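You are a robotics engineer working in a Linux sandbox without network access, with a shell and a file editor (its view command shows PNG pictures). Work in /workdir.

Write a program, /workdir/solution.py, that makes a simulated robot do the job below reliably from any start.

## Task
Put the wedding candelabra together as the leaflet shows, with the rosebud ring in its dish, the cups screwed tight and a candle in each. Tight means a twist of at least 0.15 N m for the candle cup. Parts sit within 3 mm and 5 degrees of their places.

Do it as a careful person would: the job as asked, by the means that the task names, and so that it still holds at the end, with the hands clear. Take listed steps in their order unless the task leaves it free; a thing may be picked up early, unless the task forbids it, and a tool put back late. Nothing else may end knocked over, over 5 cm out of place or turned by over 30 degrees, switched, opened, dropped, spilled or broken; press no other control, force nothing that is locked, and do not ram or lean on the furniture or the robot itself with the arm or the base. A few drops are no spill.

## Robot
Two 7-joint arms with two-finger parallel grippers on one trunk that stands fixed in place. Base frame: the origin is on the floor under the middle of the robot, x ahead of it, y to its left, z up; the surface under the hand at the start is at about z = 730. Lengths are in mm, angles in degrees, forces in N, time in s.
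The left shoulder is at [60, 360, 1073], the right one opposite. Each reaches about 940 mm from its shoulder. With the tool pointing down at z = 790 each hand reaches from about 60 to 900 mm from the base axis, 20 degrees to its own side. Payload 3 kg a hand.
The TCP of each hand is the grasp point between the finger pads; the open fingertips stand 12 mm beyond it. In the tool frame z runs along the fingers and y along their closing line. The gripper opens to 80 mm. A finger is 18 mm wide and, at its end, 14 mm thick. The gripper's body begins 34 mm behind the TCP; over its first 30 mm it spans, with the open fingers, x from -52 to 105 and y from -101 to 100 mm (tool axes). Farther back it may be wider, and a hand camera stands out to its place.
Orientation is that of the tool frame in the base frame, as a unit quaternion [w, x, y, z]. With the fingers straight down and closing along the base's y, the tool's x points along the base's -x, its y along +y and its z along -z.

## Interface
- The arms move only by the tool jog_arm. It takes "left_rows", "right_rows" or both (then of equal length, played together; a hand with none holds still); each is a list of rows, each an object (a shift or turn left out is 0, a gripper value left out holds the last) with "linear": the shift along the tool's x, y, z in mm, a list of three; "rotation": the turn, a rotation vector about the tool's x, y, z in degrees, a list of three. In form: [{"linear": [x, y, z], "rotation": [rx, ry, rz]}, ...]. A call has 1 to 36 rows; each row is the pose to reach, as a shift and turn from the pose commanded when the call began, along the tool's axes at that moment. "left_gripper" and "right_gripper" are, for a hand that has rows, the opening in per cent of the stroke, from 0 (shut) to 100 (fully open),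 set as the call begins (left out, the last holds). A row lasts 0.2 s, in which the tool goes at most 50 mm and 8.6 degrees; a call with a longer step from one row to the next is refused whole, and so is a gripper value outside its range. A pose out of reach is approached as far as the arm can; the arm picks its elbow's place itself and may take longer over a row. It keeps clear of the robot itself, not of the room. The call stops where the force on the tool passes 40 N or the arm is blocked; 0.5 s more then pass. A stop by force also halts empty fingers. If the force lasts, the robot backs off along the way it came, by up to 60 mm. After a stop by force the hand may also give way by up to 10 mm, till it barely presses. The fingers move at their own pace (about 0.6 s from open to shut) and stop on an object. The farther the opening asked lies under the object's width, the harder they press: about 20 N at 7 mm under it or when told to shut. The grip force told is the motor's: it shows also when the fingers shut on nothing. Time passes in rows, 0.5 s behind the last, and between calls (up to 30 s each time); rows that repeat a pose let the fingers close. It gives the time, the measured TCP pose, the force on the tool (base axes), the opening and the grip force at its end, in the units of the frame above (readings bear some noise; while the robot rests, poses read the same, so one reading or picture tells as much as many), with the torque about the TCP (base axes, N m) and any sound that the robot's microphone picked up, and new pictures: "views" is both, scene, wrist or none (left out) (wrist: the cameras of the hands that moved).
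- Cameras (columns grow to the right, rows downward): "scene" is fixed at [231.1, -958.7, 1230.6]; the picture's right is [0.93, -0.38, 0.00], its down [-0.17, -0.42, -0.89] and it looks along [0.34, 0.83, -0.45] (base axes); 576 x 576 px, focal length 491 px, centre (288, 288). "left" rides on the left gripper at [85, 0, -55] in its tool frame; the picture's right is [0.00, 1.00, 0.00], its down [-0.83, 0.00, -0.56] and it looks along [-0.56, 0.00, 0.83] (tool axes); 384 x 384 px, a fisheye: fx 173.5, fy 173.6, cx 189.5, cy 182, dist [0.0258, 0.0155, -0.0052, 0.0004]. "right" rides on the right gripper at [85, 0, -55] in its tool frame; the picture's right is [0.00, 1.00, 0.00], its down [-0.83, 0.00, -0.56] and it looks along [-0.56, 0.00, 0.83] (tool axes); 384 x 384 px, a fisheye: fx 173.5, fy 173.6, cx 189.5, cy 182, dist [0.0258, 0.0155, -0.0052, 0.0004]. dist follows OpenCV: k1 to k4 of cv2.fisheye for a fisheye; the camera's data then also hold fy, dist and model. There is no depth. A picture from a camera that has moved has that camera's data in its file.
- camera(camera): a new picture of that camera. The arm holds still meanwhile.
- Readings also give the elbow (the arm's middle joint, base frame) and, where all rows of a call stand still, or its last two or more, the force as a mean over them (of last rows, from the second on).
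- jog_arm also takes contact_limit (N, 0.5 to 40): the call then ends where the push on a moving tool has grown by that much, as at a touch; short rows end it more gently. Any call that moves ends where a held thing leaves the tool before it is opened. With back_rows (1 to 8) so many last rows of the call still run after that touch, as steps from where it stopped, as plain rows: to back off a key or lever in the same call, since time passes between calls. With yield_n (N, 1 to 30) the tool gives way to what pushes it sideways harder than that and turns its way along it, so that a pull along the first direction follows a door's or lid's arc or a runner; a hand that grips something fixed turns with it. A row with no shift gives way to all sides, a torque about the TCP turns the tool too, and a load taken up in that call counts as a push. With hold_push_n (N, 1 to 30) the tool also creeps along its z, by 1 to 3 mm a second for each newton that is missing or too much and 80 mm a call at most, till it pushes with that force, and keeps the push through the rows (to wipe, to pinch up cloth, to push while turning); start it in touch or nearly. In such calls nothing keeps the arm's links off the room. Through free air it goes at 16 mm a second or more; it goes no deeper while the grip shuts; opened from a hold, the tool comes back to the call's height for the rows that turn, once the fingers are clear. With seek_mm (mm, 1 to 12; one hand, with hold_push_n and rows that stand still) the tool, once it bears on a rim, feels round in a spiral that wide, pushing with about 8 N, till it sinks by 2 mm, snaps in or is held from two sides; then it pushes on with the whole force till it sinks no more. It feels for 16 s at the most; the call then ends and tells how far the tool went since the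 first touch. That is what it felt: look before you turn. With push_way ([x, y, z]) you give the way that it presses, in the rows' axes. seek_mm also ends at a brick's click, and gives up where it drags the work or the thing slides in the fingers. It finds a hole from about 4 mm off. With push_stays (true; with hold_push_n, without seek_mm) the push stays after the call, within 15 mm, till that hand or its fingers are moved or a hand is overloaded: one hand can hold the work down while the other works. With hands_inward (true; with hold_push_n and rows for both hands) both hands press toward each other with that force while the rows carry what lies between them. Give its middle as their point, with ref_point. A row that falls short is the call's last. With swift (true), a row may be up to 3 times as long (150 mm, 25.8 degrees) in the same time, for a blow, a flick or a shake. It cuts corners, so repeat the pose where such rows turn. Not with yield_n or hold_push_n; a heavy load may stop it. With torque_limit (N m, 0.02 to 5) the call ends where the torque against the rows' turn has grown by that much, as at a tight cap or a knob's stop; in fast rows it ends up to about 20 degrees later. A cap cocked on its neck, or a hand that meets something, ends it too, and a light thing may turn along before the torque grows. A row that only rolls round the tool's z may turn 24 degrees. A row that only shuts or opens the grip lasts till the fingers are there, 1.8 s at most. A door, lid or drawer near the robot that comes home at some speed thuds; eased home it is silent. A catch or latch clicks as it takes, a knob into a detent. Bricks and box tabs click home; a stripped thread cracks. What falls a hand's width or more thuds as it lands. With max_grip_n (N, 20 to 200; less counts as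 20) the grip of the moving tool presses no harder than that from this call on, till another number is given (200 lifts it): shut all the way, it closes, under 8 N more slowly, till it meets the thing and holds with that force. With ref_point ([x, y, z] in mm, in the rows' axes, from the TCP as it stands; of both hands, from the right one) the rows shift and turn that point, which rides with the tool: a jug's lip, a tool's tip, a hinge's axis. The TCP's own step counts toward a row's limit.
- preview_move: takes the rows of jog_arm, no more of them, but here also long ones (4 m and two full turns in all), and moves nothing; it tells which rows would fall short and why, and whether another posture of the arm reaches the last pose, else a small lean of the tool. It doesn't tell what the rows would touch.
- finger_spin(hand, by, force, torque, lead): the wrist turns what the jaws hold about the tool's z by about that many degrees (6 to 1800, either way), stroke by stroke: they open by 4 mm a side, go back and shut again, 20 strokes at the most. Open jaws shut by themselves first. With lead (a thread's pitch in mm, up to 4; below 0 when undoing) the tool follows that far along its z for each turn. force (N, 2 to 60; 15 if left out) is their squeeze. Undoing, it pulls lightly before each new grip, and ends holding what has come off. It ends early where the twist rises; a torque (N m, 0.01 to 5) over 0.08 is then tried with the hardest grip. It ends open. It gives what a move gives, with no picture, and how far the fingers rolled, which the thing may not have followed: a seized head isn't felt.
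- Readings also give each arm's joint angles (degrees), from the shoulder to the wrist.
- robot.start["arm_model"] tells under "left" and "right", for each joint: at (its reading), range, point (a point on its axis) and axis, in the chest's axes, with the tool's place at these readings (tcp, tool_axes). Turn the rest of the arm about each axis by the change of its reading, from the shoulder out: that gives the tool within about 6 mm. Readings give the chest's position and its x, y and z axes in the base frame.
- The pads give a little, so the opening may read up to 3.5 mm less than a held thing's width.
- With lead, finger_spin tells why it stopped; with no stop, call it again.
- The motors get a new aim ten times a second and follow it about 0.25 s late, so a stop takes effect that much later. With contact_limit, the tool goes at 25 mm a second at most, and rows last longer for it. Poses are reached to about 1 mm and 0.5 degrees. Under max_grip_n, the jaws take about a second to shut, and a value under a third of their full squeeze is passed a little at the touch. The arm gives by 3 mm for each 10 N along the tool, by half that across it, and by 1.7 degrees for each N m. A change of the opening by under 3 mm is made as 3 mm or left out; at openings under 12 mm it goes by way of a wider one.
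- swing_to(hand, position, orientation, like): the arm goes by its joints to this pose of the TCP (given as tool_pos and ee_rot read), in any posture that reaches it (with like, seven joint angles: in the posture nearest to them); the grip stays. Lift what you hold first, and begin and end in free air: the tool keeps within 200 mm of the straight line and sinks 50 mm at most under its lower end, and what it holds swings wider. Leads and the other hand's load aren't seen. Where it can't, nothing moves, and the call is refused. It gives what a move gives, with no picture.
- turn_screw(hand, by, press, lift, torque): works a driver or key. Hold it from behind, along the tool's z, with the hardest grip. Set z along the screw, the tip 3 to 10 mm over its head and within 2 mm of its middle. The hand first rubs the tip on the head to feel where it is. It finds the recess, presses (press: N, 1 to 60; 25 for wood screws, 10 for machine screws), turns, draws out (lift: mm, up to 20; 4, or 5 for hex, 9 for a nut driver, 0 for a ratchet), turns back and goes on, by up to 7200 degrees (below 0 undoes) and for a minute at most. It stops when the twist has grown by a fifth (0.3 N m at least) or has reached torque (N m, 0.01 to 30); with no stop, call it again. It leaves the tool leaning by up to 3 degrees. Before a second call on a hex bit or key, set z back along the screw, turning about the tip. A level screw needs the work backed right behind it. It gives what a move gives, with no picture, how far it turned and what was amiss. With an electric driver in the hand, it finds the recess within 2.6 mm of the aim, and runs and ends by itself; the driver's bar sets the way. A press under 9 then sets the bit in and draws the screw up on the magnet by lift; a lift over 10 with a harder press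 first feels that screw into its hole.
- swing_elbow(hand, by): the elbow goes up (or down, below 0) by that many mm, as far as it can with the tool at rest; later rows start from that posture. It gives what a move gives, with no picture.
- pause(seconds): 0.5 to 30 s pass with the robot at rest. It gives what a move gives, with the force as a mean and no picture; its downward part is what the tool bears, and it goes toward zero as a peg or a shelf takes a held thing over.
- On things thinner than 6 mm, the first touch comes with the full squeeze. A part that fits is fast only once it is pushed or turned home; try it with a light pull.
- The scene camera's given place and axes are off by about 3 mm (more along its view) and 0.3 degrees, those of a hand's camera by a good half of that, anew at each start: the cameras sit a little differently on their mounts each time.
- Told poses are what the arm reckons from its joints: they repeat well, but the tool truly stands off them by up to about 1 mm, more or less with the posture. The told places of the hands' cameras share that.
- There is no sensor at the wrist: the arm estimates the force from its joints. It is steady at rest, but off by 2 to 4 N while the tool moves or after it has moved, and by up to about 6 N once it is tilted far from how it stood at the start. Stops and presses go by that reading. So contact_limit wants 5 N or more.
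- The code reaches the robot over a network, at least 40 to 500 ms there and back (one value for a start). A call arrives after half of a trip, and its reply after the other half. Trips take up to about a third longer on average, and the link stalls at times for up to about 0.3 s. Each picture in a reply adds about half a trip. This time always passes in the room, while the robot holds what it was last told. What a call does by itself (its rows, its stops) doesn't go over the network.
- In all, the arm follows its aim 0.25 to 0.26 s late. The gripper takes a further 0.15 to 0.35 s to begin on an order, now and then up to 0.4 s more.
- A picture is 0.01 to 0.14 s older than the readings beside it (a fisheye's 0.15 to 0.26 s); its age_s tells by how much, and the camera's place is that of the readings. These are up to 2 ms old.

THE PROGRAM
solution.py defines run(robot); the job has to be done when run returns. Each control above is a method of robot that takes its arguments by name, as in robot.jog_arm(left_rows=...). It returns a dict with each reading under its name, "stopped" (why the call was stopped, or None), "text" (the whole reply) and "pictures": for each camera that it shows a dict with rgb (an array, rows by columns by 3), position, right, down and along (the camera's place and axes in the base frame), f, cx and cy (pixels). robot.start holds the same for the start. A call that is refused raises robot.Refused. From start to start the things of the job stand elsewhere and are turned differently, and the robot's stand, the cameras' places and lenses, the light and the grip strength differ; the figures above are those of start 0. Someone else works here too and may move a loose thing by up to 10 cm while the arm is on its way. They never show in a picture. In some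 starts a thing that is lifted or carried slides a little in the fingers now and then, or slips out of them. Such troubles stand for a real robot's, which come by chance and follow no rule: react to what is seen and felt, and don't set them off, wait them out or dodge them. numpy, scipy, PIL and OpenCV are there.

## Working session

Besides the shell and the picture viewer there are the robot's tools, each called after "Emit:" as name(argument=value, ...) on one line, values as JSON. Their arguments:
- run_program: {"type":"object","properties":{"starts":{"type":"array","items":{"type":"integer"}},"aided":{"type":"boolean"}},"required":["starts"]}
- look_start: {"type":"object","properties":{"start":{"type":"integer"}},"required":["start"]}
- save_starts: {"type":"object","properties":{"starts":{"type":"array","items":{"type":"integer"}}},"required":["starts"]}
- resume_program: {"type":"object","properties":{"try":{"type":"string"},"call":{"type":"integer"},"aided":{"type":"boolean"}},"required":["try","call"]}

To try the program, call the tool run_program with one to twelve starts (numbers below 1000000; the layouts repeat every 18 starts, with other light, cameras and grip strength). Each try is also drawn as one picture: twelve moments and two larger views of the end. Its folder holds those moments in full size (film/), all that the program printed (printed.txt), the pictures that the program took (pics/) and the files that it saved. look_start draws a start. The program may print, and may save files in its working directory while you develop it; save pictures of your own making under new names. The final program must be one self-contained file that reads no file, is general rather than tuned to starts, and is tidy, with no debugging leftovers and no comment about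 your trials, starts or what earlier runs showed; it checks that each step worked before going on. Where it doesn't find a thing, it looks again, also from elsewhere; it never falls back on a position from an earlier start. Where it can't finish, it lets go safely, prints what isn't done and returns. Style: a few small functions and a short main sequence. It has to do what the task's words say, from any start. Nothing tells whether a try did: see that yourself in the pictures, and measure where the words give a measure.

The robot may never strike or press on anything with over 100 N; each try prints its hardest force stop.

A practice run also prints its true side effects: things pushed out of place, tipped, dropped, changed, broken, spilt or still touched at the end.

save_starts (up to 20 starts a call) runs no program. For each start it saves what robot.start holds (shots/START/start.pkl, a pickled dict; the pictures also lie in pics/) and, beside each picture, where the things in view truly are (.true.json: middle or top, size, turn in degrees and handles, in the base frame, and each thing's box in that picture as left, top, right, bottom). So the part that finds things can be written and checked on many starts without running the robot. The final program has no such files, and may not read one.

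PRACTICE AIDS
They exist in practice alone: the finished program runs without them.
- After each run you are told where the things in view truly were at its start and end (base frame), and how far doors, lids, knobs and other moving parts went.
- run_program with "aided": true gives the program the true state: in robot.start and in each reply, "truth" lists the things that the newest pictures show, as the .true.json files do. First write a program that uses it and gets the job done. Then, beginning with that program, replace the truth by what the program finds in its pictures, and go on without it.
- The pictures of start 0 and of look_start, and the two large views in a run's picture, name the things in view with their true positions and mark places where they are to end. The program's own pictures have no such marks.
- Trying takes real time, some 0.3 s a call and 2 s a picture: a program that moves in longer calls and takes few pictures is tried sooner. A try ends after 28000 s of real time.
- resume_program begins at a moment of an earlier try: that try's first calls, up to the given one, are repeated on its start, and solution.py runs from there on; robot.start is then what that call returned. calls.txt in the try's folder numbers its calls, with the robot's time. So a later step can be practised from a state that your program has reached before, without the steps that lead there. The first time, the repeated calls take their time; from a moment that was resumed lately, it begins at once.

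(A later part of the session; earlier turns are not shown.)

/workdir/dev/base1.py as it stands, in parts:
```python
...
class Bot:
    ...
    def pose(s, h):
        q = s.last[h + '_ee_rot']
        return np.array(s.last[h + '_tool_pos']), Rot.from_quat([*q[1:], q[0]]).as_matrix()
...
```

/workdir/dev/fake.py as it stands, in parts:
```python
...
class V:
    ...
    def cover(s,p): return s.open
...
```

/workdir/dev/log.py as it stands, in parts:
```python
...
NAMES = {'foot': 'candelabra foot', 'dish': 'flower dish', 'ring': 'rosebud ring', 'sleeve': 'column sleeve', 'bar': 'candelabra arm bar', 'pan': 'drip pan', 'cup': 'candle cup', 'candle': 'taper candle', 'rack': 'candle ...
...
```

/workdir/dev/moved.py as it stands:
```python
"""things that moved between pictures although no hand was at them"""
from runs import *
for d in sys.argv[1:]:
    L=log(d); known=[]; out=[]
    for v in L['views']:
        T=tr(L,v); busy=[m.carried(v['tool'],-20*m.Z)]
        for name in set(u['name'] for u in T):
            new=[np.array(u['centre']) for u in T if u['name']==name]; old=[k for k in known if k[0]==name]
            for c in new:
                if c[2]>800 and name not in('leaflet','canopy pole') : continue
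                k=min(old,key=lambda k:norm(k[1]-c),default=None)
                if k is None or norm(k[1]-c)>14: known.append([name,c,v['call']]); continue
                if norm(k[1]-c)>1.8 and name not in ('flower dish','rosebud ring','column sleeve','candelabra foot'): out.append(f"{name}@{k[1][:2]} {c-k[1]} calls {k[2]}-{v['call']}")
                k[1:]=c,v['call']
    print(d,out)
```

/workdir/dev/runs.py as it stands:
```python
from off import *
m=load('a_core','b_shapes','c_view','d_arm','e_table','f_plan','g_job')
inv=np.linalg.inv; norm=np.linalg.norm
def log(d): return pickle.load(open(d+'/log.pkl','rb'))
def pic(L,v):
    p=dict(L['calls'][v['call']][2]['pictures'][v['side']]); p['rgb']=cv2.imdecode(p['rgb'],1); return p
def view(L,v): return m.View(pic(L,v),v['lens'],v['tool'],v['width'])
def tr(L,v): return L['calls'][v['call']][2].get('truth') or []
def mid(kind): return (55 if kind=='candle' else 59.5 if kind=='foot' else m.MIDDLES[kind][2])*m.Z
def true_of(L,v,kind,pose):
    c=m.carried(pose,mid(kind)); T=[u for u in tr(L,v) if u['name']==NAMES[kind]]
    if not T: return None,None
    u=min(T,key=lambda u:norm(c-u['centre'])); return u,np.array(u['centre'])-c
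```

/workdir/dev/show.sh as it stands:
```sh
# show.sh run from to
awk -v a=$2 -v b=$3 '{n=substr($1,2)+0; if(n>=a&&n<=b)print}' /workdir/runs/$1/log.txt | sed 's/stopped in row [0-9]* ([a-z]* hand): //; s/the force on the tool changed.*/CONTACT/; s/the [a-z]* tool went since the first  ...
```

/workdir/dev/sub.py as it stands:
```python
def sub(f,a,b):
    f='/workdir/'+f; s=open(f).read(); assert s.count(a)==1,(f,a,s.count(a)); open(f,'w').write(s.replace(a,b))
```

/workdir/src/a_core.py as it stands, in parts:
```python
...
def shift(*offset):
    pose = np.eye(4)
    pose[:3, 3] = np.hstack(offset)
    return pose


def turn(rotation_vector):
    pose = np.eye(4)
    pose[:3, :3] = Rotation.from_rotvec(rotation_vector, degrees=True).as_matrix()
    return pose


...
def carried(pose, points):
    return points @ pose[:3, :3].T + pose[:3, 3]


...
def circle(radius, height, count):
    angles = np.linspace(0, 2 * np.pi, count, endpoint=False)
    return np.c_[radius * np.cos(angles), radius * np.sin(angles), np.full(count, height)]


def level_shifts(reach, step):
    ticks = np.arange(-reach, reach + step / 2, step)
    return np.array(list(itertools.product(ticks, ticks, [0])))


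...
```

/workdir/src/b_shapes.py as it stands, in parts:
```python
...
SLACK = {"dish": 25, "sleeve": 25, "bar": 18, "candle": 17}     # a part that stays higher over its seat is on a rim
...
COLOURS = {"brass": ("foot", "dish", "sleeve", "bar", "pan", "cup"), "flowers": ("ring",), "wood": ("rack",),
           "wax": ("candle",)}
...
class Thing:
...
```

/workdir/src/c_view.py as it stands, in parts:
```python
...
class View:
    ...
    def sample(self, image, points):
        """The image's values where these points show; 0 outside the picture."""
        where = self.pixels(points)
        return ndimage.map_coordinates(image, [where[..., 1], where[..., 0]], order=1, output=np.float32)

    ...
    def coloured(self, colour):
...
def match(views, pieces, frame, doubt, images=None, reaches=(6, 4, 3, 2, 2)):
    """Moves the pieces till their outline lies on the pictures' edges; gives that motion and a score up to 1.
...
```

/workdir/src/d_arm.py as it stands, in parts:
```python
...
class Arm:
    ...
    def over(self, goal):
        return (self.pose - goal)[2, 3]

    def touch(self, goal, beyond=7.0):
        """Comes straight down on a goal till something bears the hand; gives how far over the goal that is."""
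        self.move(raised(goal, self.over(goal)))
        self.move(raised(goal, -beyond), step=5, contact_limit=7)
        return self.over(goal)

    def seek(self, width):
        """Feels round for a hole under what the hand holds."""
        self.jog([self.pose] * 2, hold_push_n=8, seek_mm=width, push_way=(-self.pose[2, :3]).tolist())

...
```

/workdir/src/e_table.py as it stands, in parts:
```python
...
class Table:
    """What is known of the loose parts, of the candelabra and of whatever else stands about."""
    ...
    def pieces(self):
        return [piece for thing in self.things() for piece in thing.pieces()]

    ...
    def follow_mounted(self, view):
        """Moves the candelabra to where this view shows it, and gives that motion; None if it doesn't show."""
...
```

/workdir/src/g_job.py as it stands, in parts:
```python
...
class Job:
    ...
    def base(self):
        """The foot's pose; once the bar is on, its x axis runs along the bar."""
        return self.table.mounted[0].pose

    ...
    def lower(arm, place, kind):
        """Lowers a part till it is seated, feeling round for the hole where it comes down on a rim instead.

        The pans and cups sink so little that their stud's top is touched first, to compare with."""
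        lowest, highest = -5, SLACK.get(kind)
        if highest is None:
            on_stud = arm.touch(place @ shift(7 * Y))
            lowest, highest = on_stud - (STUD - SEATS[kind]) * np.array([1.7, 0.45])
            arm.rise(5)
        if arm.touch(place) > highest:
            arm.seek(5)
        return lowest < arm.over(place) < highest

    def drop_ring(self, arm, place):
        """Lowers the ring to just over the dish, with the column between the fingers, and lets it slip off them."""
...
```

Emit:
run_program(starts=[0,3,4,6,8,14], aided=true)

```text
start 0: the program ran to its end; ended at 1203 s after 650 calls; force stops 0; side effects: none; picture: runs/022_start0/film.png
truly, at the start (base frame, mm): candelabra foot middle [436.0, -96.0, 789.0], turned -65.0 degrees; flower dish middle [634.0, 91.0, 738.0], turned -15.0 degrees; rosebud ring middle [740.0, -102.0, 742.0], turned 15.0 degrees; column sleeve middle [793.0, 179.0, 757.0], turned 163.0 degrees; candelabra arm bar middle [632.0, -409.0, 745.0], turned -4.0 degrees; drip pan middle [598.0, -222.0, 736.0], turned 60.0 degrees; taper candle middle [704.0, -204.0, 793.0], turned -94.0 degrees; drip pan middle [930.0, -388.0, 736.0], turned 155.0 degrees; taper candle middle [699.0, -269.0, 793.0], turned -94.0 degrees; drip pan middle [561.0, -512.0, 736.0], turned 44.0 degrees; taper candle middle [695.0, -334.0, 793.0], turned -94.0 degrees; candle cup middle [436.0, -304.0, 744.0], turned 159.0 degrees; candle cup middle [657.0, -488.0, 744.0], turned 37.0 degrees; candle cup middle [577.0, -32.0, 744.0], turned -108.0 degrees; leaflet middle [911.0, -103.0, 863.0], turned -89.0 degrees; candle rack middle [699.0, -269.0, 747.0], turned -94.0 degrees
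truly, at the end (base frame, mm): candelabra foot middle [407.0, -100.0, 789.0], turned -111.0 degrees; flower dish middle [407.0, -100.0, 770.0], turned 146.0 degrees; rosebud ring middle [406.0, -99.0, 777.0], turned -95.0 degrees; column sleeve middle [408.0, -100.0, 792.0], turned 93.0 degrees; candelabra arm bar middle [407.0, -100.0, 834.0], turned 67.0 degrees; drip pan middle [408.0, -100.0, 847.0], turned 128.0 degrees; taper candle middle [438.0, -28.0, 913.0], turned -53.0 degrees; drip pan middle [438.0, -29.0, 847.0], turned 73.0 degrees; taper candle middle [378.0, -172.0, 913.0], turned -40.0 degrees; drip pan middle [377.0, -171.0, 847.0], turned 83.0 degrees; taper candle middle [408.0, -100.0, 913.0], turned -55.0 degrees; candle cup middle [438.0, -28.0, 861.0], turned 86.0 degrees; candle cup middle [407.0, -100.0, 861.0], turned -49.0 degrees; candle cup middle [377.0, -172.0, 861.0], turned -65.0 degrees; tealight holder middle [420.0, -750.0, 741.0], turned -90.0 degrees; walnut block middle [535.0, -792.0, 745.0], turned -90.0 degrees
Setback: the foot isn't where it was.
Setback: the foot isn't where it was.
Setback: the foot didn't come up: stopped in row 6 (left hand): the held thing left the tool; the commanded pose is now the measured one.
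Setback: the pan didn't come up: stopped in row 6 (right hand): the held thing left the tool; the commanded pose is now the measured one.
Setback: the pan isn't where it was.
The candelabra is put together.

start 3: the program ran to its end; ended at 1063 s after 489 calls; force stops 0; side effects: none; picture: runs/022_start3/film.png
truly, at the start (base frame, mm): candelabra foot middle [706.0, 124.0, 789.0], turned 145.0 degrees; flower dish middle [519.0, 354.0, 738.0], turned -174.0 degrees; rosebud ring middle [732.0, 319.0, 742.0], turned 118.0 degrees; column sleeve middle [473.0, 212.0, 757.0], turned 149.0 degrees; candelabra arm bar middle [598.0, -370.0, 745.0], turned -58.0 degrees; drip pan middle [641.0, -57.0, 736.0], turned -121.0 degrees; taper candle middle [764.0, -98.0, 793.0], turned -94.0 degrees; drip pan middle [385.0, -71.0, 736.0], turned 9.0 degrees; taper candle middle [760.0, -163.0, 793.0], turned -94.0 degrees; drip pan middle [852.0, -231.0, 736.0], turned 136.0 degrees; taper candle middle [756.0, -228.0, 793.0], turned -94.0 degrees; candle cup middle [528.0, 11.0, 744.0], turned 178.0 degrees; candle cup middle [487.0, 122.0, 744.0], turned 75.0 degrees; candle cup middle [632.0, -197.0, 744.0], turned 77.0 degrees; canopy pole middle [655.0, 490.0, 813.0], turned -90.0 degrees; canopy pole middle [715.0, 490.0, 813.0], turned -90.0 degrees
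truly, at the end (base frame, mm): candelabra foot middle [471.0, -237.0, 789.0], turned 90.0 degrees; flower dish middle [471.0, -237.0, 770.0], turned 95.0 degrees; rosebud ring middle [471.0, -238.0, 777.0], turned 71.0 degrees; column sleeve middle [471.0, -237.0, 792.0], turned 146.0 degrees; candelabra arm bar middle [471.0, -237.0, 834.0], turned -90.0 degrees; drip pan middle [470.0, -315.0, 847.0], turned -162.0 degrees; taper candle middle [472.0, -160.0, 913.0], turned -61.0 degrees; drip pan middle [471.0, -237.0, 847.0], turned 18.0 degrees; taper candle middle [470.0, -315.0, 913.0], turned -75.0 degrees; drip pan middle [471.0, -160.0, 847.0], turned 29.0 degrees; taper candle middle [471.0, -237.0, 913.0], turned -60.0 degrees; candle cup middle [471.0, -237.0, 861.0], turned -25.0 degrees; candle cup middle [470.0, -315.0, 861.0], turned -64.0 degrees; candle cup middle [471.0, -159.0, 861.0], turned 89.0 degrees; tealight holder middle [420.0, -600.0, 741.0], turned -90.0 degrees; pink potted plant middle [560.0, 552.0, 766.0], turned -90.0 degrees
The candelabra is put together.

start 4: the program ran to its end; ended at 1189 s after 532 calls; force stops 0; side effects: none; picture: runs/022_start4/film.png
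truly, at the start (base frame, mm): candelabra foot middle [564.0, 10.0, 789.0], turned -87.0 degrees; flower dish middle [571.0, 163.0, 738.0], turned -109.0 degrees; rosebud ring middle [717.0, 142.0, 742.0], turned 34.0 degrees; column sleeve middle [594.0, 289.0, 757.0], turned 173.0 degrees; candelabra arm bar middle [633.0, -441.0, 745.0], turned 116.0 degrees; drip pan middle [877.0, -290.0, 736.0], turned -5.0 degrees; taper candle middle [667.0, -125.0, 793.0], turned -74.0 degrees; drip pan middle [439.0, -250.0, 736.0], turned 163.0 degrees; taper candle middle [685.0, -188.0, 793.0], turned -74.0 degrees; drip pan middle [576.0, -263.0, 736.0], turned 172.0 degrees; taper candle middle [703.0, -250.0, 793.0], turned -74.0 degrees; candle cup middle [744.0, 33.0, 744.0], turned -23.0 degrees; candle cup middle [452.0, 85.0, 744.0], turned 130.0 degrees; candle cup middle [480.0, -114.0, 744.0], turned -169.0 degrees; canopy pole middle [655.0, 390.0, 813.0], turned -90.0 degrees; yellow potted plant middle [560.0, 374.0, 766.0], turned -90.0 degrees
truly, at the end (base frame, mm): candelabra foot middle [485.0, 287.0, 789.0], turned -104.0 degrees; flower dish middle [485.0, 287.0, 770.0], turned -91.0 degrees; rosebud ring middle [484.0, 287.0, 777.0], turned 153.0 degrees; column sleeve middle [485.0, 287.0, 792.0], turned 86.0 degrees; candelabra arm bar middle [485.0, 286.0, 834.0], turned 76.0 degrees; drip pan middle [504.0, 362.0, 847.0], turned -36.0 degrees; taper candle middle [466.0, 211.0, 913.0], turned -44.0 degrees; drip pan middle [466.0, 211.0, 847.0], turned -166.0 degrees; taper candle middle [485.0, 286.0, 913.0], turned -89.0 degrees; drip pan middle [485.0, 286.0, 847.0], turned -152.0 degrees; taper candle middle [504.0, 362.0, 913.0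], turned -119.0 degrees; candle cup middle [504.0, 362.0, 861.0], turned 110.0 degrees; candle cup middle [485.0, 287.0, 861.0], turned -61.0 degrees; candle cup middle [466.0, 211.0, 861.0], turned -63.0 degrees; tealight holder middle [420.0, -700.0, 741.0], turned -90.0 degrees; purple potted plant middle [560.0, 530.0, 766.0], turned -90.0 degrees
Setback: the cup isn't where it was.
Setback: the right hand has no clear way.
The candelabra is put together.

start 6: the program ran to its end; ended at 938 s after 480 calls; force stops 0; side effects: none; picture: runs/022_start6/film.png
truly, at the start (base frame, mm): candelabra foot middle [697.0, -76.0, 789.0], turned -177.0 degrees; flower dish middle [633.0, 140.0, 738.0], turned 53.0 degrees; rosebud ring middle [559.0, -13.0, 742.0], turned -103.0 degrees; column sleeve middle [791.0, 82.0, 757.0], turned -160.0 degrees; candelabra arm bar middle [628.0, -487.0, 745.0], turned -87.0 degrees; drip pan middle [560.0, -187.0, 736.0], turned -51.0 degrees; taper candle middle [809.0, -206.0, 793.0], turned -92.0 degrees; drip pan middle [422.0, -386.0, 736.0], turned 148.0 degrees; taper candle middle [807.0, -271.0, 793.0], turned -92.0 degrees; drip pan middle [777.0, -465.0, 736.0], turned 53.0 degrees; taper candle middle [805.0, -336.0, 793.0], turned -92.0 degrees; candle cup middle [616.0, -288.0, 744.0], turned -66.0 degrees; candle cup middle [676.0, -279.0, 744.0], turned -53.0 degrees; candle cup middle [717.0, -222.0, 744.0], turned -171.0 degrees; yellow potted plant middle [610.0, 324.0, 766.0], turned -90.0 degrees; canopy pole middle [705.0, 340.0, 813.0], turned -90.0 degrees
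truly, at the end (base frame, mm): candelabra foot middle [411.0, -46.0, 789.0], turned -179.0 degrees; flower dish middle [412.0, -47.0, 770.0], turned 41.0 degrees; rosebud ring middle [412.0, -44.0, 777.0], turned -11.0 degrees; column sleeve middle [411.0, -46.0, 792.0], turned 138.0 degrees; candelabra arm bar middle [411.0, -46.0, 834.0], turned -90.0 degrees; drip pan middle [412.0, -46.0, 847.0], turned -35.0 degrees; taper candle middle [411.0, 31.0, 913.0], turned -45.0 degrees; drip pan middle [410.0, 32.0, 847.0], turned -148.0 degrees; taper candle middle [412.0, -124.0, 913.0], turned -90.0 degrees; drip pan middle [412.0, -124.0, 847.0], turned 79.0 degrees; taper candle middle [412.0, -46.0, 913.0], turned -90.0 degrees; candle cup middle [411.0, -124.0, 861.0], turned -59.0 degrees; candle cup middle [411.0, -46.0, 861.0], turned -32.0 degrees; candle cup middle [411.0, 32.0, 861.0], turned -20.0 degrees; tealight holder middle [470.0, -750.0, 741.0], turned -90.0 degrees; purple potted plant middle [610.0, 480.0, 766.0], turned -90.0 degrees
The candelabra is put together.

start 8: the program ran to its end; ended at 1113 s after 569 calls; force stops 0; side effects: none; picture: runs/022_start8/film.png
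truly, at the start (base frame, mm): candelabra foot middle [751.0, -32.0, 789.0], turned -171.0 degrees; flower dish middle [656.0, 124.0, 738.0], turned 95.0 degrees; rosebud ring middle [775.0, 250.0, 742.0], turned 2.0 degrees; column sleeve middle [551.0, 270.0, 757.0], turned 99.0 degrees; candelabra arm bar middle [751.0, -460.0, 745.0], turned -59.0 degrees; drip pan middle [539.0, -35.0, 736.0], turned -154.0 degrees; taper candle middle [755.0, -159.0, 793.0], turned -86.0 degrees; drip pan middle [599.0, -263.0, 736.0], turned -162.0 degrees; taper candle middle [759.0, -224.0, 793.0], turned -86.0 degrees; drip pan middle [448.0, -251.0, 736.0], turned -160.0 degrees; taper candle middle [763.0, -289.0, 793.0], turned -86.0 degrees; candle cup middle [675.0, -152.0, 744.0], turned -116.0 degrees; candle cup middle [556.0, -193.0, 744.0], turned 70.0 degrees; candle cup middle [561.0, -405.0, 744.0], turned -103.0 degrees; canopy pole middle [705.0, 390.0, 813.0], turned -90.0 degrees; yellow potted plant middle [610.0, 374.0, 766.0], turned -90.0 degrees
truly, at the end (base frame, mm): candelabra foot middle [409.0, 104.0, 789.0], turned -77.0 degrees; flower dish middle [410.0, 104.0, 770.0], turned 167.0 degrees; rosebud ring middle [408.0, 105.0, 777.0], turned 104.0 degrees; column sleeve middle [410.0, 104.0, 792.0], turned 80.0 degrees; candelabra arm bar middle [409.0, 104.0, 834.0], turned -77.0 degrees; drip pan middle [410.0, 104.0, 847.0], turned -151.0 degrees; taper candle middle [392.0, 180.0, 913.0], turned -33.0 degrees; drip pan middle [426.0, 28.0, 847.0], turned -148.0 degrees; taper candle middle [426.0, 28.0, 913.0], turned -47.0 degrees; drip pan middle [392.0, 180.0, 847.0], turned -145.0 degrees; taper candle middle [409.0, 104.0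, 913.0], turned -48.0 degrees; candle cup middle [392.0, 180.0, 861.0], turned 14.0 degrees; candle cup middle [409.0, 104.0, 861.0], turned -14.0 degrees; candle cup middle [426.0, 28.0, 861.0], turned -48.0 degrees; tealight holder middle [470.0, -700.0, 741.0], turned -90.0 degrees; purple potted plant middle [610.0, 530.0, 766.0], turned -90.0 degrees
Setback: the pan didn't come up: stopped in row 6 (right hand): the held thing left the tool; the commanded pose is now the measured one.
The candelabra is put together.

start 14: the program ran to its end; ended at 1161 s after 563 calls; force stops 0; side effects: none; picture: runs/022_start14/film.png
truly, at the start (base frame, mm): candelabra foot middle [826.0, 78.0, 789.0], turned -171.0 degrees; flower dish middle [665.0, 98.0, 738.0], turned 16.0 degrees; rosebud ring middle [731.0, 334.0, 742.0], turned -11.0 degrees; column sleeve middle [601.0, 377.0, 757.0], turned -147.0 degrees; candelabra arm bar middle [580.0, -218.0, 745.0], turned 0.0 degrees; drip pan middle [622.0, 252.0, 736.0], turned -112.0 degrees; taper candle middle [766.0, -83.0, 793.0], turned -83.0 degrees; drip pan middle [493.0, -69.0, 736.0], turned 98.0 degrees; taper candle middle [773.0, -147.0, 793.0], turned -83.0 degrees; drip pan middle [592.0, -283.0, 736.0], turned -148.0 degrees; taper candle middle [781.0, -212.0, 793.0], turned -83.0 degrees; candle cup middle [669.0, -281.0, 744.0], turned -83.0 degrees; candle cup middle [560.0, 133.0, 744.0], turned -43.0 degrees; candle cup middle [528.0, 67.0, 744.0], turned -146.0 degrees; candle rack middle [773.0, -147.0, 747.0], turned -83.0 degrees; yellow potted plant middle [660.0, 474.0, 766.0], turned -90.0 degrees
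truly, at the end (base frame, mm): candelabra foot middle [407.0, 33.0, 789.0], turned -46.0 degrees; flower dish middle [407.0, 33.0, 770.0], turned -92.0 degrees; rosebud ring middle [408.0, 33.0, 777.0], turned 34.0 degrees; column sleeve middle [407.0, 33.0, 792.0], turned -180.0 degrees; candelabra arm bar middle [407.0, 33.0, 834.0], turned -45.0 degrees; drip pan middle [462.0, -23.0, 847.0], turned -107.0 degrees; taper candle middle [352.0, 88.0, 913.0], turned -75.0 degrees; drip pan middle [352.0, 88.0, 847.0], turned 167.0 degrees; taper candle middle [462.0, -23.0, 913.0], turned -75.0 degrees; drip pan middle [407.0, 32.0, 847.0], turned -75.0 degrees; taper candle middle [407.0, 32.0, 913.0], turned -75.0 degrees; candle cup middle [352.0, 88.0, 861.0], turned 168.0 degrees; candle cup middle [407.0, 33.0, 861.0], turned 19.0 degrees; candle cup middle [462.0, -23.0, 861.0], turned 33.0 degrees; tealight holder middle [520.0, -600.0, 741.0], turned -90.0 degrees; walnut block middle [635.0, -642.0, 745.0], turned -90.0 degrees
Setback: the pan didn't come up: stopped in row 5 (right hand): the held thing left the tool; the commanded pose is now the measured one.
The candelabra is put together.
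```

```bash
cd /workdir; cat > dev/brief.py <<'E'
import sys,re
for d in sys.argv[1:]:
    out=[];cur=[]
    for l in open(d+'/log.txt'):
        t=l.split(']',1)[-1].strip(); n=l[1:].split(' ')[0]
        if t.startswith('touch'): cur.append(t.split()[1])
        elif 'seek_mm' in t: cur.append('SEEK')
        elif t.startswith('TAKE'): cur=[]
        elif t.startswith('slide') and not t.startswith('slide 0'): cur.append(t[:8])
        elif t.startswith('LOWERED'):
            w=t.replace('[',' ').replace(']',' ').split(); out.append('%s(%s%s)'%(w[1],' '.join(cur+([w[-1]] if 'SEEK' in cur else [])),'' if w[2]=='True' else ' FAIL')); cur=[]
        elif t.startswith(('MISHAP','PREVIEW','swing','survey')) or 'LOST' in t: out.append('<%s %s>'%(n,t[:46]))
        elif t.startswith('END'): out.append(t)
    print(d.split('/')[-1],' '.join(out))
E
python3 dev/brief.py runs/022_*; python3 dev/moved.py runs/022_* | cut -c1-200 | head -40
```

```text
022_start0 <5 swing left True [ -1.1 -42.3 -36.1 151.9 -25.6> <52 survey [array([-0.4,  0.5,  2.6]), array([-0.5> <60 MISHAP the foot isn't where it was> <65 MISHAP the foot isn't where it was> <77 MISHAP the foot didn't come up: stopped in row> <107 swing left True [-151.9   66.   124.2  148.4  > <134 survey [array([-0.5,  0.6,  2.6]), array([-0.4> dish(75.8 SEEK -0.3) ring(0.3) sleeve(-0.1) <252 swing left True [-150.8   67.8  123.9  148.4  > bar(0.4) <286 MISHAP the pan didn't come up: stopped in row > <340 survey [array([-0.4,  0.5,  2.6]), array([-0.6> pan(7.8 5.5 SEEK -1.6) pan(4.7 -4.8) <416 MISHAP the pan isn't where it was> pan(4.7 3.9 SEEK -5.3) cup(3.3 0.9) cup(2.2 0.6) cup(4.1 1.1) candle(-1.0) candle(0.4) candle(-0.9) END cpu 37
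022_start14 <51 survey [array([-0.6, -0.4,  1. ]), array([ 1.6> dish(53.4 SEEK 0.3) ring(0.0) sleeve(-0.4) bar(0.2) pan(8.5 0.3) pan(6.0 -1.7) <266 MISHAP the pan didn't come up: stopped in row > <318 survey [array([-0.4, -0.5,  1. ]), array([ 1.5> pan(6.0 -2.2) cup(2.0 -0.2) cup(3.0 0.8) cup(3.5 3.3 SEEK 1.3) <466 swing right True [-150.8   67.5  123.6  148.2 > candle(0.0) candle(-0.4) candle(-0.9) END cpu 33
022_start3 <51 survey [array([2.2, 1.6, 0.9]), array([-0.3,  > dish(0.6) ring(0.3) <126 swing left True [-151.2   68.   124.1  148.7  > sleeve(-0.1) bar(28.2 SEEK 0.2) pan(8.4 0.0) pan(5.9 5.9 SEEK -1.9) pan(5.7 3.9 SEEK -2.8) cup(6.4 4.0) <324 swing right True [ 25.4 -64.  -54.6 149.4 -47.> cup(2.9 0.7) cup(2.9 0.8) candle(-1.0) candle(-0.8) candle(-1.0) END cpu 27
022_start4 <51 survey [array([ 1.5,  0.1, -4. ]), array([ 3.5> dish(0.9) ring(-0.5) sleeve(0.1) bar(27.7 SEEK 0.4) pan(11.9 3.8) <215 swing right True [  0.4 -41.9 -37.  151.1 -26.> pan(5.1 -2.6) pan(5.3 -2.3) <274 swing right True [-150.6   67.2  123.   148.5 > <281 MISHAP the cup isn't where it was> <285 swing left True [-75.6 -40.2  32.5 152.1  22.5> cup(2.1 0.1) cup(1.6 -0.4) cup(2.8 0.4) <435 MISHAP the right hand has no clear way> candle(-0.8) candle(-0.9) candle(-1.3) <532 swing left True [-75.5 -40.3  32.5 152.2  22.4> END cpu 27
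022_start6 <5 swing left True [ -3.5 -41.2 -34.1 152.2 -23.9> <52 survey [array([-1.8, -1. ,  2.6]), array([-1. > <75 swing left True [-151.5   65.6  124.1  148.2  > dish(-0.4) ring(42.4 SEEK 9.6) sleeve(-0.1) <151 swing left True [-149.3   70.1  123.1  148.2  > bar(17.3) pan(8.2 -0.0) pan(6.5 6.1 SEEK -1.9) pan(5.4 -1.7) cup(1.3 -1.1) cup(1.2 -0.5) cup(1.8 -0.6) candle(-0.4) candle(-0.8) candle(-1.1) END cpu 30
022_start8 <51 survey [array([-0.9, -0.1,  2.4]), array([-0.4> dish(-1.3) ring(-0.3) sleeve(-0.2) bar(2.1) <194 MISHAP the pan didn't come up: stopped in row > <247 survey [array([-1.1, -0.2,  2.4]), array([-0.4> pan(13.4 13.3 SEEK 5.) pan(6.0 -2.0) pan(6.1 -1.9) cup(2.4 0.0) <359 swing left True [-151.1   66.8  123.8  148.3  > cup(1.7 -0.3) cup(2.9 0.5) <471 swing left True [ -3.8 -41.5 -33.8 152.3 -24. > candle(-0.8) candle(-0.7) candle(3.8) END cpu 39
runs/022_start0 []
runs/022_start14 []
runs/022_start3 []
runs/022_start4 []
runs/022_start6 []
runs/022_start8 ['drip pan@[539. -35.] [-2.  0.  0.] calls 189-201']
```

View /workdir/runs/022_start0/film.png

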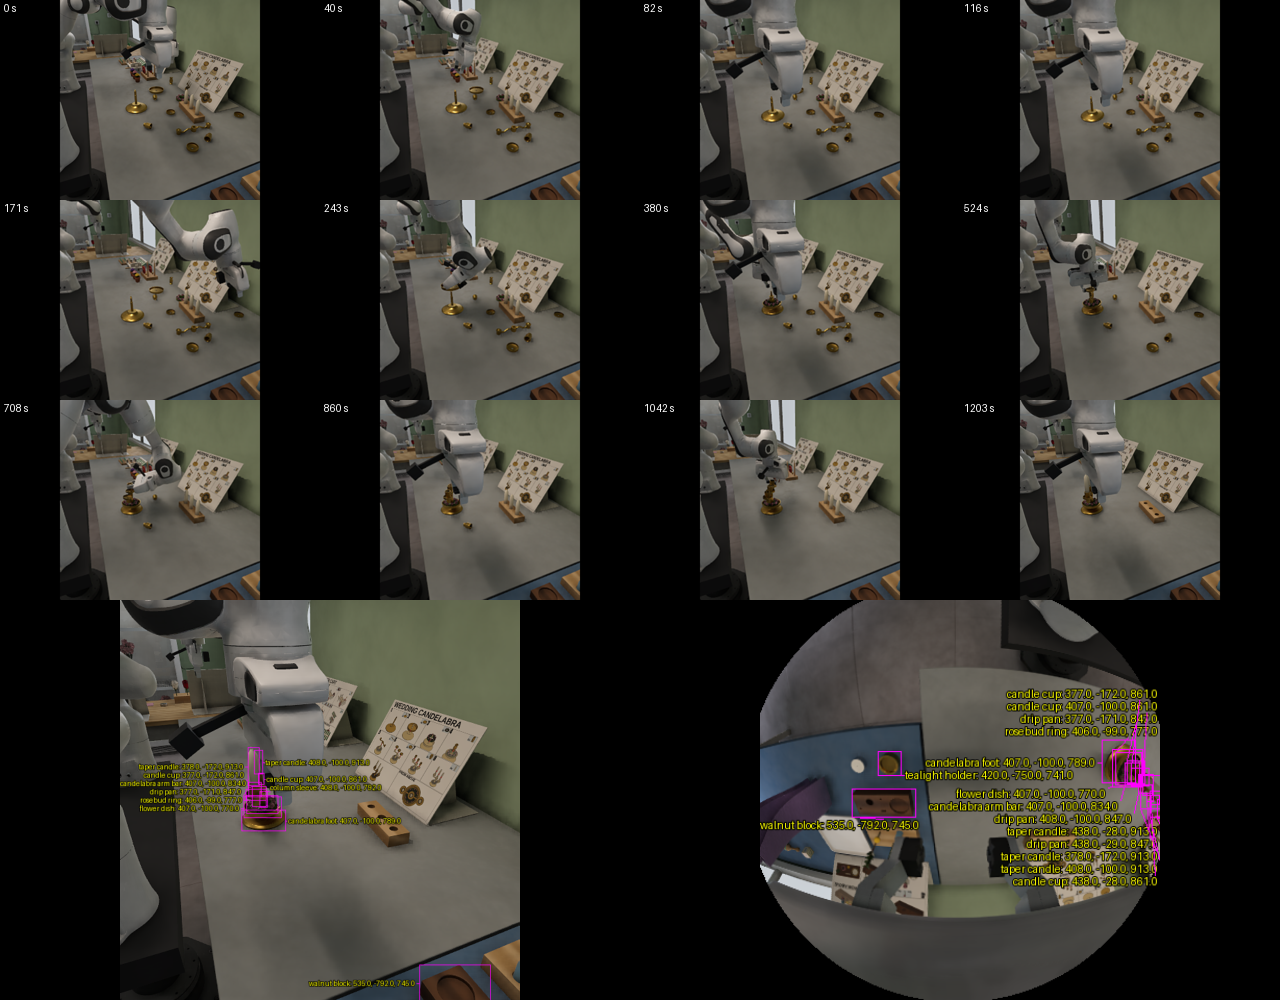

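```bash
cd /workdir; bash dev/show.sh 022_start6 168 200; echo; bash dev/show.sh 022_start4 425 445; echo; bash dev/show.sh 022_start0 52 80; python3 - <<'E'
import sys; sys.path.insert(0,'/workdir/dev')
from runs import *
L=log('runs/022_start6')
for i in range(170,200):
    n,k,r=L['calls'][i]
    T=[u for u in r.get('truth') or [] if 'bar' in u['name']]
    if n=='camera': print(i,T and (T[0]['centre'],T[0]['tilt'],T[0]['yaw']))
L=log('runs/022_start0')
for i in range(40,80):
    n,k,r=L['calls'][i]
    T=[u for u in r.get('truth') or [] if 'foot' in u['name']]
    if n=='camera': print(i,T and (T[0]['centre'],T[0]['tilt'],T[0]['yaw']))
E
```

```text
[170 265] TAKE bar right [ 628.2 -488.2 745.2] cost 1 pick [62.9 0. ] place [411.1 -46.5 836. 59.2 0. ]
[179 284] seen [ 0.3 0.6 -1.2] ERR bar [ 0.5 -0.5 -1. ] tilt 0 yaw -87.0
[180 287] right ['c'] [628.6, -488.0, 746.1] F [-0.5, -1.4, 1.0] w 44.0 []
[182 290] took 25.1 [-16. 34. 4. 118. -4. 28. -72.]
[185 294] base [1.4 0.9 0. ] yaw 89.2 ERR foot [ 1.5 -0.6 0.5] tilt 0 yaw -180.0 ERR sleeve [ 1.5 -0.6 0. ] tilt 0 yaw 137.0
[189 300] right ['c'] [411.8, -45.5, 853.4] F [-1.8, -0.5, -2.2] w 25.1 ['CONTACT
[189 300] touch 17.3
[189 300] LOWERED bar True [-0.5 0.4 17.3]
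[191 303] SEATED bar True
[194 304] base [-1.2 0.1 0. ] yaw 90.1 ERR foot [ 0.3 -0.5 0.5] tilt 0 yaw -180.0 ERR bar [ 1.3 -0.5 -0. ] tilt 0 yaw -90.0
[194 304] TAKE pan left [ 560.4 -188. 735.9] cost 1 pick [-106. 0.] place [411.3 -45.5 855.3 -89.9 -0. ]

[432 1022] seen [-0.1 -0.6 -0.1] ERR candle [ 0.1 -0.4 -0.5] tilt 0 yaw -74.0
[433 1025] right ['c'] [667.4, -125.0, 824.4] F [-1.1, 0.2, -2.5] w 38.1 []
[435 1029] took 19.2 [ 24. 31. -3. 104. 2. 44. -41.]
[435 1029] MISHAP the right hand has no clear way
[442 1040] right ['c'] [667.4, -125.1, 824.5] F [-0.5, -0.4, -1.7] w 19.2 ['CONTACT
[442 1040] touch -0.1
[444 1044] TAKE candle right [ 684.9 -187.3 790.6] cost 0 pick [75.8 0. ] place [484.1 286.6 945. 60.8 0. ]

[52 58] survey [array([-0.4, 0.5, 2.6]), array([-0.5, 1. , 1.1])] lacks [] []
[52 58] TAKE foot left [435.3 -95.1 748.2] cost 0 pick [-105.2 0. ] place [ 410. -105. 834. -105. 0.]
[60 76] MISHAP the foot isn't where it was
[60 76] TAKE foot left [ 410.2 -139.4 747.8] cost 0 pick [-106.3 0. ] place [ 410. -105. 834. -105. 0.]
[65 87] MISHAP the foot isn't where it was
[65 87] TAKE foot left [ 395.5 -170.9 747.8] cost 0 pick [-98.3 0. ] place [ 410. -105. 834. -105. 0.]
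[74 101] seen [-0.3 0.7 0. ] ERR foot [-0.7 0.8 0.5] tilt 0 yaw -65.0
[75 104] left ['c'] [395.6, -170.0, 833.9] F [0.6, -0.2, 1.9] w 33.4 []
[77 107] left [] [396.1, -170.4, 869.5] F [0.0, 0.0, 2.2] w 0.0 ['the held thing left the tool
[77 107] MISHAP the foot didn't come up: the held thing left the tool
174 ([628.0, -487.0, 745.0], 0, -87.0)
177 ([628.0, -487.0, 745.0], 0, -87.0)
184 ([454.0, 27.0, 944.0], 0, -91.0)
193 ([410.0, -45.0, 834.0], 0, -90.0)
198 ([410.0, -45.0, 834.0], 0, -90.0)
42 ([436.0, -96.0, 789.0], 0, -65.0)
45 ([436.0, -96.0, 789.0], 0, -65.0)
48 ([436.0, -96.0, 789.0], 0, -65.0)
51 ([436.0, -96.0, 789.0], 0, -65.0)
56 ([436.0, -96.0, 789.0], 0, -65.0)
59 ([396.0, -171.0, 789.0], 0, -65.0)
64 ([396.0, -171.0, 789.0], 0, -65.0)
69 ([396.0, -171.0, 789.0], 0, -65.0)
72 ([396.0, -171.0, 789.0], 0, -65.0)
```

```bash
cd /workdir; PYTHONPATH=dev python3 - <<'E'
from sub import sub
sub('src/g_job.py','''        if arm.touch(place) > highest:
            arm.seek(5)
''','''        if arm.touch(place) > highest:
            arm.seek(5)
        elif kind in SLACK and arm.over(place) > 3:
            arm.seek(2)
''')
E
cat > tmp/s3.py <<'E'
import sys; sys.path.insert(0,'/workdir/dev')
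from runs import *
ims=[]
for d in ['runs/022_start0','runs/022_start8','runs/022_start14']:
    L=log(d); V=[v for v in L['views'] if v['tag']=='sight_from_aside']
    for v in [V[i] for i in (1,3,6,8,12)]:
        W=view(L,v); P=[p for k,q in v['mounted'] for p in m.Thing(k,q).pieces()]
        ims.append(cv2.resize(W.lens['rgb'][20:320,40:340],(250,250),interpolation=cv2.INTER_AREA))
cv2.imwrite('tmp/a.png',np.vstack([np.hstack(ims[i:i+5]) for i in range(0,len(ims),5)])[...,::-1])
E
python3 tmp/s3.py
```

```text
(no output)
```

View /workdir/tmp/a.png

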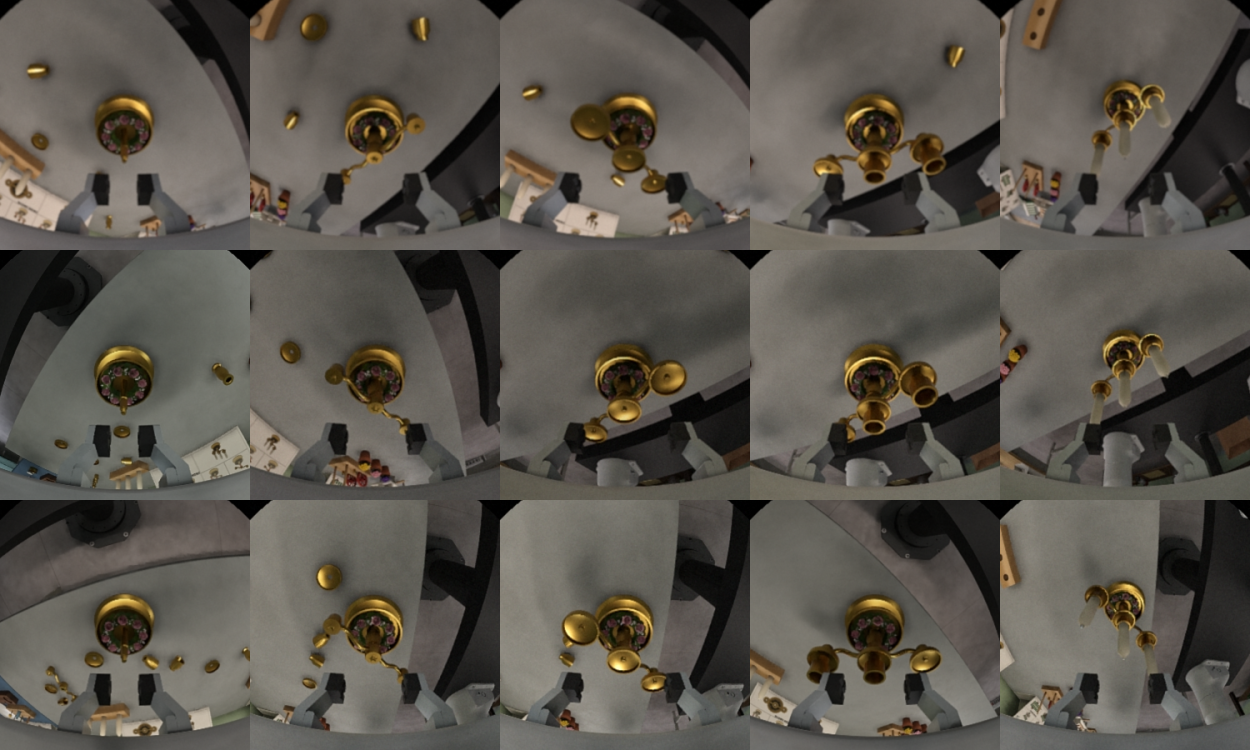

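```bash
cd /workdir; cat > tmp/s4.py <<'E'
import sys; sys.path.insert(0,'/workdir/dev')
from runs import *
import collections
R=collections.defaultdict(list); A=collections.defaultdict(list)
def own(W,part,rest):
    col=[c for c,k in m.COLOURS.items() if part.kind in k][0]
    place=W.cover(part.pieces())&W.open&~m.ndimage.binary_dilation(W.cover([p for t in rest if part.kind!='ring' or t.kind not in('foot','dish') for p in t.pieces()]))
    n=place.sum(); mask=W.coloured(col)|(W.coloured('warm') if col=='brass' else False)
    return n,(place&mask).sum()/max(n,1),(place&W.bare).sum()/max(n,1)
for d in sorted(glob.glob(sys.argv[1])):
    L=log(d); V=[v for v in L['views'] if v['tag']=='sight_from_aside']
    for i,v in enumerate(V):
        W=view(L,v); T=m.Table([],[m.Thing(k,p) for k,p in v['mounted']],None); T.follow_mounted(W)
        R[T.mounted[-1].kind].append(own(W,T.mounted[-1],T.mounted[:-1]))
        if i+1<len(V):
            k,p=V[i+1]['mounted'][-1]; A[k].append(own(W,m.Thing(k,T.mounted[0].pose@inv(V[i+1]['mounted'][0][1])@p),T.mounted))
for k in R:
    print(k,'present',' '.join('%d:%.2f/%.2f'%r for r in R[k])); print('   absent',' '.join('%d:%.2f/%.2f'%r for r in A[k]))
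E
python3 tmp/s4.py 'runs/022_*'
cat > tmp/s5.py <<'E'
import sys; sys.path.insert(0,'/workdir/dev')
from runs import *
def fit(W,base,r,z):
    red,green,blue=np.moveaxis(cv2.GaussianBlur(W.rgb,(0,0),1.0),2,0)
    pink=np.clip((red+blue-2*green)/((red+green+blue)/3+.1),0,.6)
    pink=cv2.GaussianBlur(pink*(blue>.75*green),(0,0),2.0)
    S=m.level_shifts(7,.25); best=(-1,)
    for ph in range(0,45,3):
        pts=m.carried(m.shift(base[:3,3])@m.turn(ph*m.Z),m.circle(r,z,8))
        sc=W.sample(pink,S[:,None]+pts).mean(1)
        if sc.max()>best[0]: best=(sc.max(),S[sc.argmax()])
    return best
D=[]
for d in sorted(glob.glob(sys.argv[1])):
    L=log(d); V=[v for v in L['views'] if v['tag']=='sight_from_aside' and len(v['mounted'])>2]
    for v in V:
        W=view(L,v); T=m.Table([],[m.Thing(k,p) for k,p in v['mounted']],None); T.follow_mounted(W); b=T.mounted[0].pose
        g=lambda n:[np.array(u['centre'][:2]) for u in tr(L,v) if u['name']==NAMES[n]][0]
        e=g('ring')-g('foot'); R=v['tool'][:2,:2]; R=R/norm(R,axis=0)
        D.append((d,len(T.mounted),W,b,e,R,g('foot')-b[:2,3]))
for r,z in ((32,52),(32,54),(33,52),(31,52)):
    E=np.array([np.r_[(f[1][:2]-e)@R,f[0],n,be@R] for d,n,W,b,e,R,be in D for f in [fit(W,b,r,z)]])
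    print(r,z,'mean',E[:,:2].mean(0),'sd',E[:,:2].std(0),'minscore',E[:,2].min(),'base',E[:,4:].mean(0),E[:,4:].std(0))
    for lo,hi in((3,4),(5,8),(9,11),(12,14)):
        k=(E[:,3]>=lo)&(E[:,3]<=hi); print('    ',lo,hi,E[k,:2].mean(0),E[k,:2].std(0),np.abs(E[k,:2]).max(0),E[k,2].min())
E
python3 tmp/s5.py 'runs/022_*'
```

```text
dish present 593:0.85/0.00 587:0.88/0.00 580:0.97/0.00 550:0.95/0.00 595:0.94/0.00 603:0.93/0.00
   absent 
ring present 2218:0.60/0.00 2225:0.65/0.00 2183:0.48/0.00 2138:0.62/0.00 2266:0.55/0.00 2233:0.65/0.00
   absent 2235:0.00/0.00 2262:0.00/0.00 2178:0.00/0.00 2122:0.00/0.00 2254:0.00/0.00 2251:0.00/0.00
sleeve present 0:0.00/0.00 0:0.00/0.00 0:0.00/0.00 0:0.00/0.00 0:0.00/0.00 0:0.00/0.00
   absent 0:0.00/0.00 0:0.00/0.00 0:0.00/0.00 0:0.00/0.00 0:0.00/0.00 0:0.00/0.00
bar present 918:0.86/0.00 836:0.87/0.00 883:0.83/0.01 836:0.90/0.01 933:0.84/0.01 915:0.86/0.01
   absent 1255:0.00/1.00 884:0.00/0.79 973:0.02/0.96 819:0.00/0.99 1292:0.00/0.92 914:0.00/0.93
pan present 529:0.96/0.00 846:0.97/0.00 360:0.86/0.00 509:0.97/0.00 367:0.93/0.00 342:0.91/0.00 522:0.96/0.00 854:0.97/0.00 342:0.92/0.00 480:0.96/0.00 322:0.89/0.00 305:0.97/0.00 542:0.95/0.00 872:0.94/0.00 389:0.90/0.03 530:0.94/0.00 861:0.98/0.00 349:0.96/0.00
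   absent 520:0.00/0.97 856:0.00/0.98 363:0.00/0.96 507:0.00/0.10 835:0.23/0.32 857:0.01/0.00 529:0.00/0.98 329:0.00/0.06 356:0.12/0.70 498:0.23/0.67 777:0.00/0.98 817:0.35/0.00 544:0.00/0.98 383:0.00/0.93 397:0.00/0.91 527:0.00/0.98 841:0.00/0.99 333:0.00/0.04
cup present 350:0.85/0.00 358:1.00/0.00 52:0.79/0.00 348:0.89/0.00 241:0.87/0.00 54:0.94/0.00 344:0.92/0.00 86:0.84/0.00 43:0.81/0.00 322:0.92/0.00 343:0.95/0.00 218:0.89/0.00 350:1.00/0.00 378:1.00/0.00 254:0.85/0.00 354:1.00/0.00 356:1.00/0.00 258:0.91/0.00
   absent 353:0.17/0.68 231:0.00/0.96 88:0.00/0.76 325:0.00/0.00 226:0.00/0.96 208:0.00/1.00 333:0.00/1.00 211:0.00/0.96 358:0.16/0.39 315:0.00/0.00 239:0.00/0.99 0:0.00/0.00 348:0.00/1.00 216:0.00/0.22 0:0.00/0.00 334:0.00/0.00 218:0.00/0.92 30:0.03/0.00
candle present 1190:0.81/0.00 393:0.74/0.09 315:0.71/0.11 1197:0.89/0.02 381:0.64/0.08 272:0.82/0.07 1256:0.51/0.02 384:0.68/0.05 277:0.45/0.23 1188:0.95/0.00 369:0.85/0.14 371:0.77/0.01 1235:0.88/0.02 388:0.77/0.97 326:0.81/0.11 1178:0.91/0.00 384:0.78/0.95 305:0.89/0.10
   absent 1183:0.00/0.00 1898:0.00/0.00 319:0.00/1.00 1161:0.00/0.00 1550:0.00/1.00 290:0.01/0.19 1195:0.00/0.42 1871:0.06/0.62 297:0.00/0.99 1236:0.00/0.00 1595:0.00/0.77 281:0.01/0.99 1164:0.00/0.00 2025:0.00/0.86 312:0.00/0.99 1194:0.00/0.00 1910:0.00/0.84 305:0.00/1.00
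32 52 mean [-0.94  0.16] sd [0.98 0.87] minscore 0.0781777873635292 base [0.33 0.29] [1.06 0.91]
     3 4 [-1.68  0.12] [0.55 0.6 ] [2.36 1.19] 0.25968682765960693
     5 8 [-1.04  0.51] [0.96 1.01] [3.4  2.23] 0.19236528873443604
     9 11 [-0.84 -0.06] [0.76 0.52] [2.26 0.99] 0.21018792688846588
     12 14 [-0.39 -0.06] [1.04 0.97] [2.01 2.11] 0.0781777873635292
32 54 mean [0.26 0.15] sd [0.92 0.84] minscore 0.07869447767734528 base [0.33 0.29] [1.06 0.91]
     3 4 [-0.45  0.1 ] [0.57 0.56] [1.24 1.03] 0.2677963674068451
     5 8 [0.24 0.47] [0.96 0.98] [2.31 1.9 ] 0.19696339964866638
     9 11 [ 0.44 -0.05] [0.75 0.52] [1.93 1.  ] 0.2148781716823578
     12 14 [ 0.57 -0.05] [0.93 0.91] [2.35 1.72] 0.07869447767734528
33 52 mean [-1.29  0.12] sd [0.98 0.78] minscore 0.08123676478862762 base [0.33 0.29] [1.06 0.91]
     3 4 [-2.03  0.12] [0.52 0.57] [2.83 0.9 ] 0.28451305627822876
     5 8 [-1.48  0.45] [0.97 0.87] [3.75 1.87] 0.20693093538284302
     9 11 [-1.17 -0.01] [0.84 0.53] [2.5  0.99] 0.22207409143447876
     12 14 [-0.68 -0.18] [0.96 0.82] [2.29 1.42] 0.08123676478862762
31 52 mean [-0.6   0.16] sd [1.14 1.05] minscore 0.07531250268220901 base [0.33 0.29] [1.06 0.91]
     3 4 [-1.54  0.13] [0.63 0.66] [2.3  1.08] 0.22887423634529114
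     5 8 [-0.71  0.47] [1.06 1.24] [3.05 2.57] 0.17361530661582947
     9 11 [-0.45 -0.14] [0.99 0.52] [2.25 1.49] 0.19345742464065552
     12 14 [0.04 0.06] [1.18 1.24] [2.05 2.93] 0.07531250268220901
```

```bash
cd /workdir; cat > tmp/s5.py <<'E'
import sys; sys.path.insert(0,'/workdir/dev')
from runs import *
def fit(W,T,r,z,grow,rebase,blur):
    base=T.mounted[0].pose
    if rebase:
        base=m.match([W],T.mounted[0].pieces()+T.mounted[1].pieces(),base,(2,2,0,0,0,0),reaches=(3,2,2))[0]@base
    red,green,blue=np.moveaxis(cv2.GaussianBlur(W.rgb,(0,0),1.0),2,0)
    pink=np.clip((red+blue-2*green)/((red+green+blue)/3+.1),0,.6)
    pink=cv2.GaussianBlur(pink*(blue>.75*green),(0,0),blur)
    hid=m.ndimage.binary_dilation(W.cover([p for t in T.mounted[3:] for p in t.pieces()]),iterations=grow) if grow else np.zeros_like(W.open)
    S=m.level_shifts(7,.25); best=(-1,)
    for ph in range(0,45,3):
        pts=m.carried(m.shift(base[:3,3])@m.turn(ph*m.Z),m.circle(r,z,8))
        pts=pts[W.sample(~hid,pts)>.5]
        if not len(pts): continue
        sc=W.sample(pink,S[:,None]+pts).mean(1)
        if sc.max()>best[0]: best=(sc.max(),S[sc.argmax()])
    return best
D=[]
for d in sorted(glob.glob(sys.argv[1])):
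    L=log(d); V=[v for v in L['views'] if v['tag']=='sight_from_aside' and 2<len(v['mounted'])<12]
    for v in V:
        W=view(L,v); T=m.Table([],[m.Thing(k,p) for k,p in v['mounted']],None); T.follow_mounted(W); b=T.mounted[0].pose
        g=lambda n:[np.array(u['centre'][:2]) for u in tr(L,v) if u['name']==NAMES[n]][0]
        e=g('ring')-g('foot'); R=v['tool'][:2,:2]; R=R/norm(R,axis=0)
        D.append((d,len(T.mounted),W,T,e,R,g('foot')-b[:2,3]))
for a in ((32,54,0,0,2),(32,54,0,1,2),(32,54,5,1,2),(32.5,54,0,1,2),(33,54,0,1,2),(32.5,54,5,1,2),(32.5,54,0,1,3)):
    E=np.array([np.r_[(f[1][:2]-e)@R,f[0],n,be@R] for d,n,W,b,e,R,be in D for f in [fit(W,b,*a)]])
    print(a,' | '.join('%s %s %.1f'%(E[k,:2].mean(0),E[k,:2].std(0),norm(E[k,:2],axis=1).max()) for lo,hi in((3,4),(5,8),(9,11)) for k in [(E[:,3]>=lo)&(E[:,3]<=hi)]))
E
python3 tmp/s5.py 'runs/022_*'
```

```text
(32, 54, 0, 0, 2) [-0.45  0.1 ] [0.57 0.56] 1.3 | [0.24 0.47] [0.96 0.98] 2.8 | [ 0.44 -0.05] [0.75 0.52] 2.0
(32, 54, 0, 1, 2) [-0.45  0.1 ] [0.57 0.56] 1.3 | [0.19 0.54] [0.94 1.06] 3.0 | [ 0.08 -0.01] [0.81 0.64] 1.9
(32, 54, 5, 1, 2) [-0.33 -0.05] [0.59 0.5 ] 1.3 | [0.17 0.72] [1.33 1.29] 4.7 | [ 0.06 -0.3 ] [0.75 0.71] 1.8
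(32.5, 54, 0, 1, 2) [-0.59  0.06] [0.54 0.55] 1.5 | [0.04 0.53] [0.9  0.99] 3.0 | [-0.07 -0.  ] [0.88 0.61] 2.0
(33, 54, 0, 1, 2) [-0.74  0.18] [0.54 0.55] 1.7 | [-0.18  0.47] [0.91 0.86] 2.1 | [-0.18  0.09] [0.89 0.65] 2.0
(32.5, 54, 5, 1, 2) [-0.55  0.04] [0.52 0.52] 1.5 | [-0.01  0.52] [1.16 1.02] 4.4 | [-0.12 -0.12] [0.72 0.67] 1.6
(32.5, 54, 0, 1, 3) [-0.41  0.13] [0.62 0.55] 1.5 | [0.09 0.58] [0.79 0.88] 2.2 | [0.07 0.12] [0.74 0.63] 1.8
```

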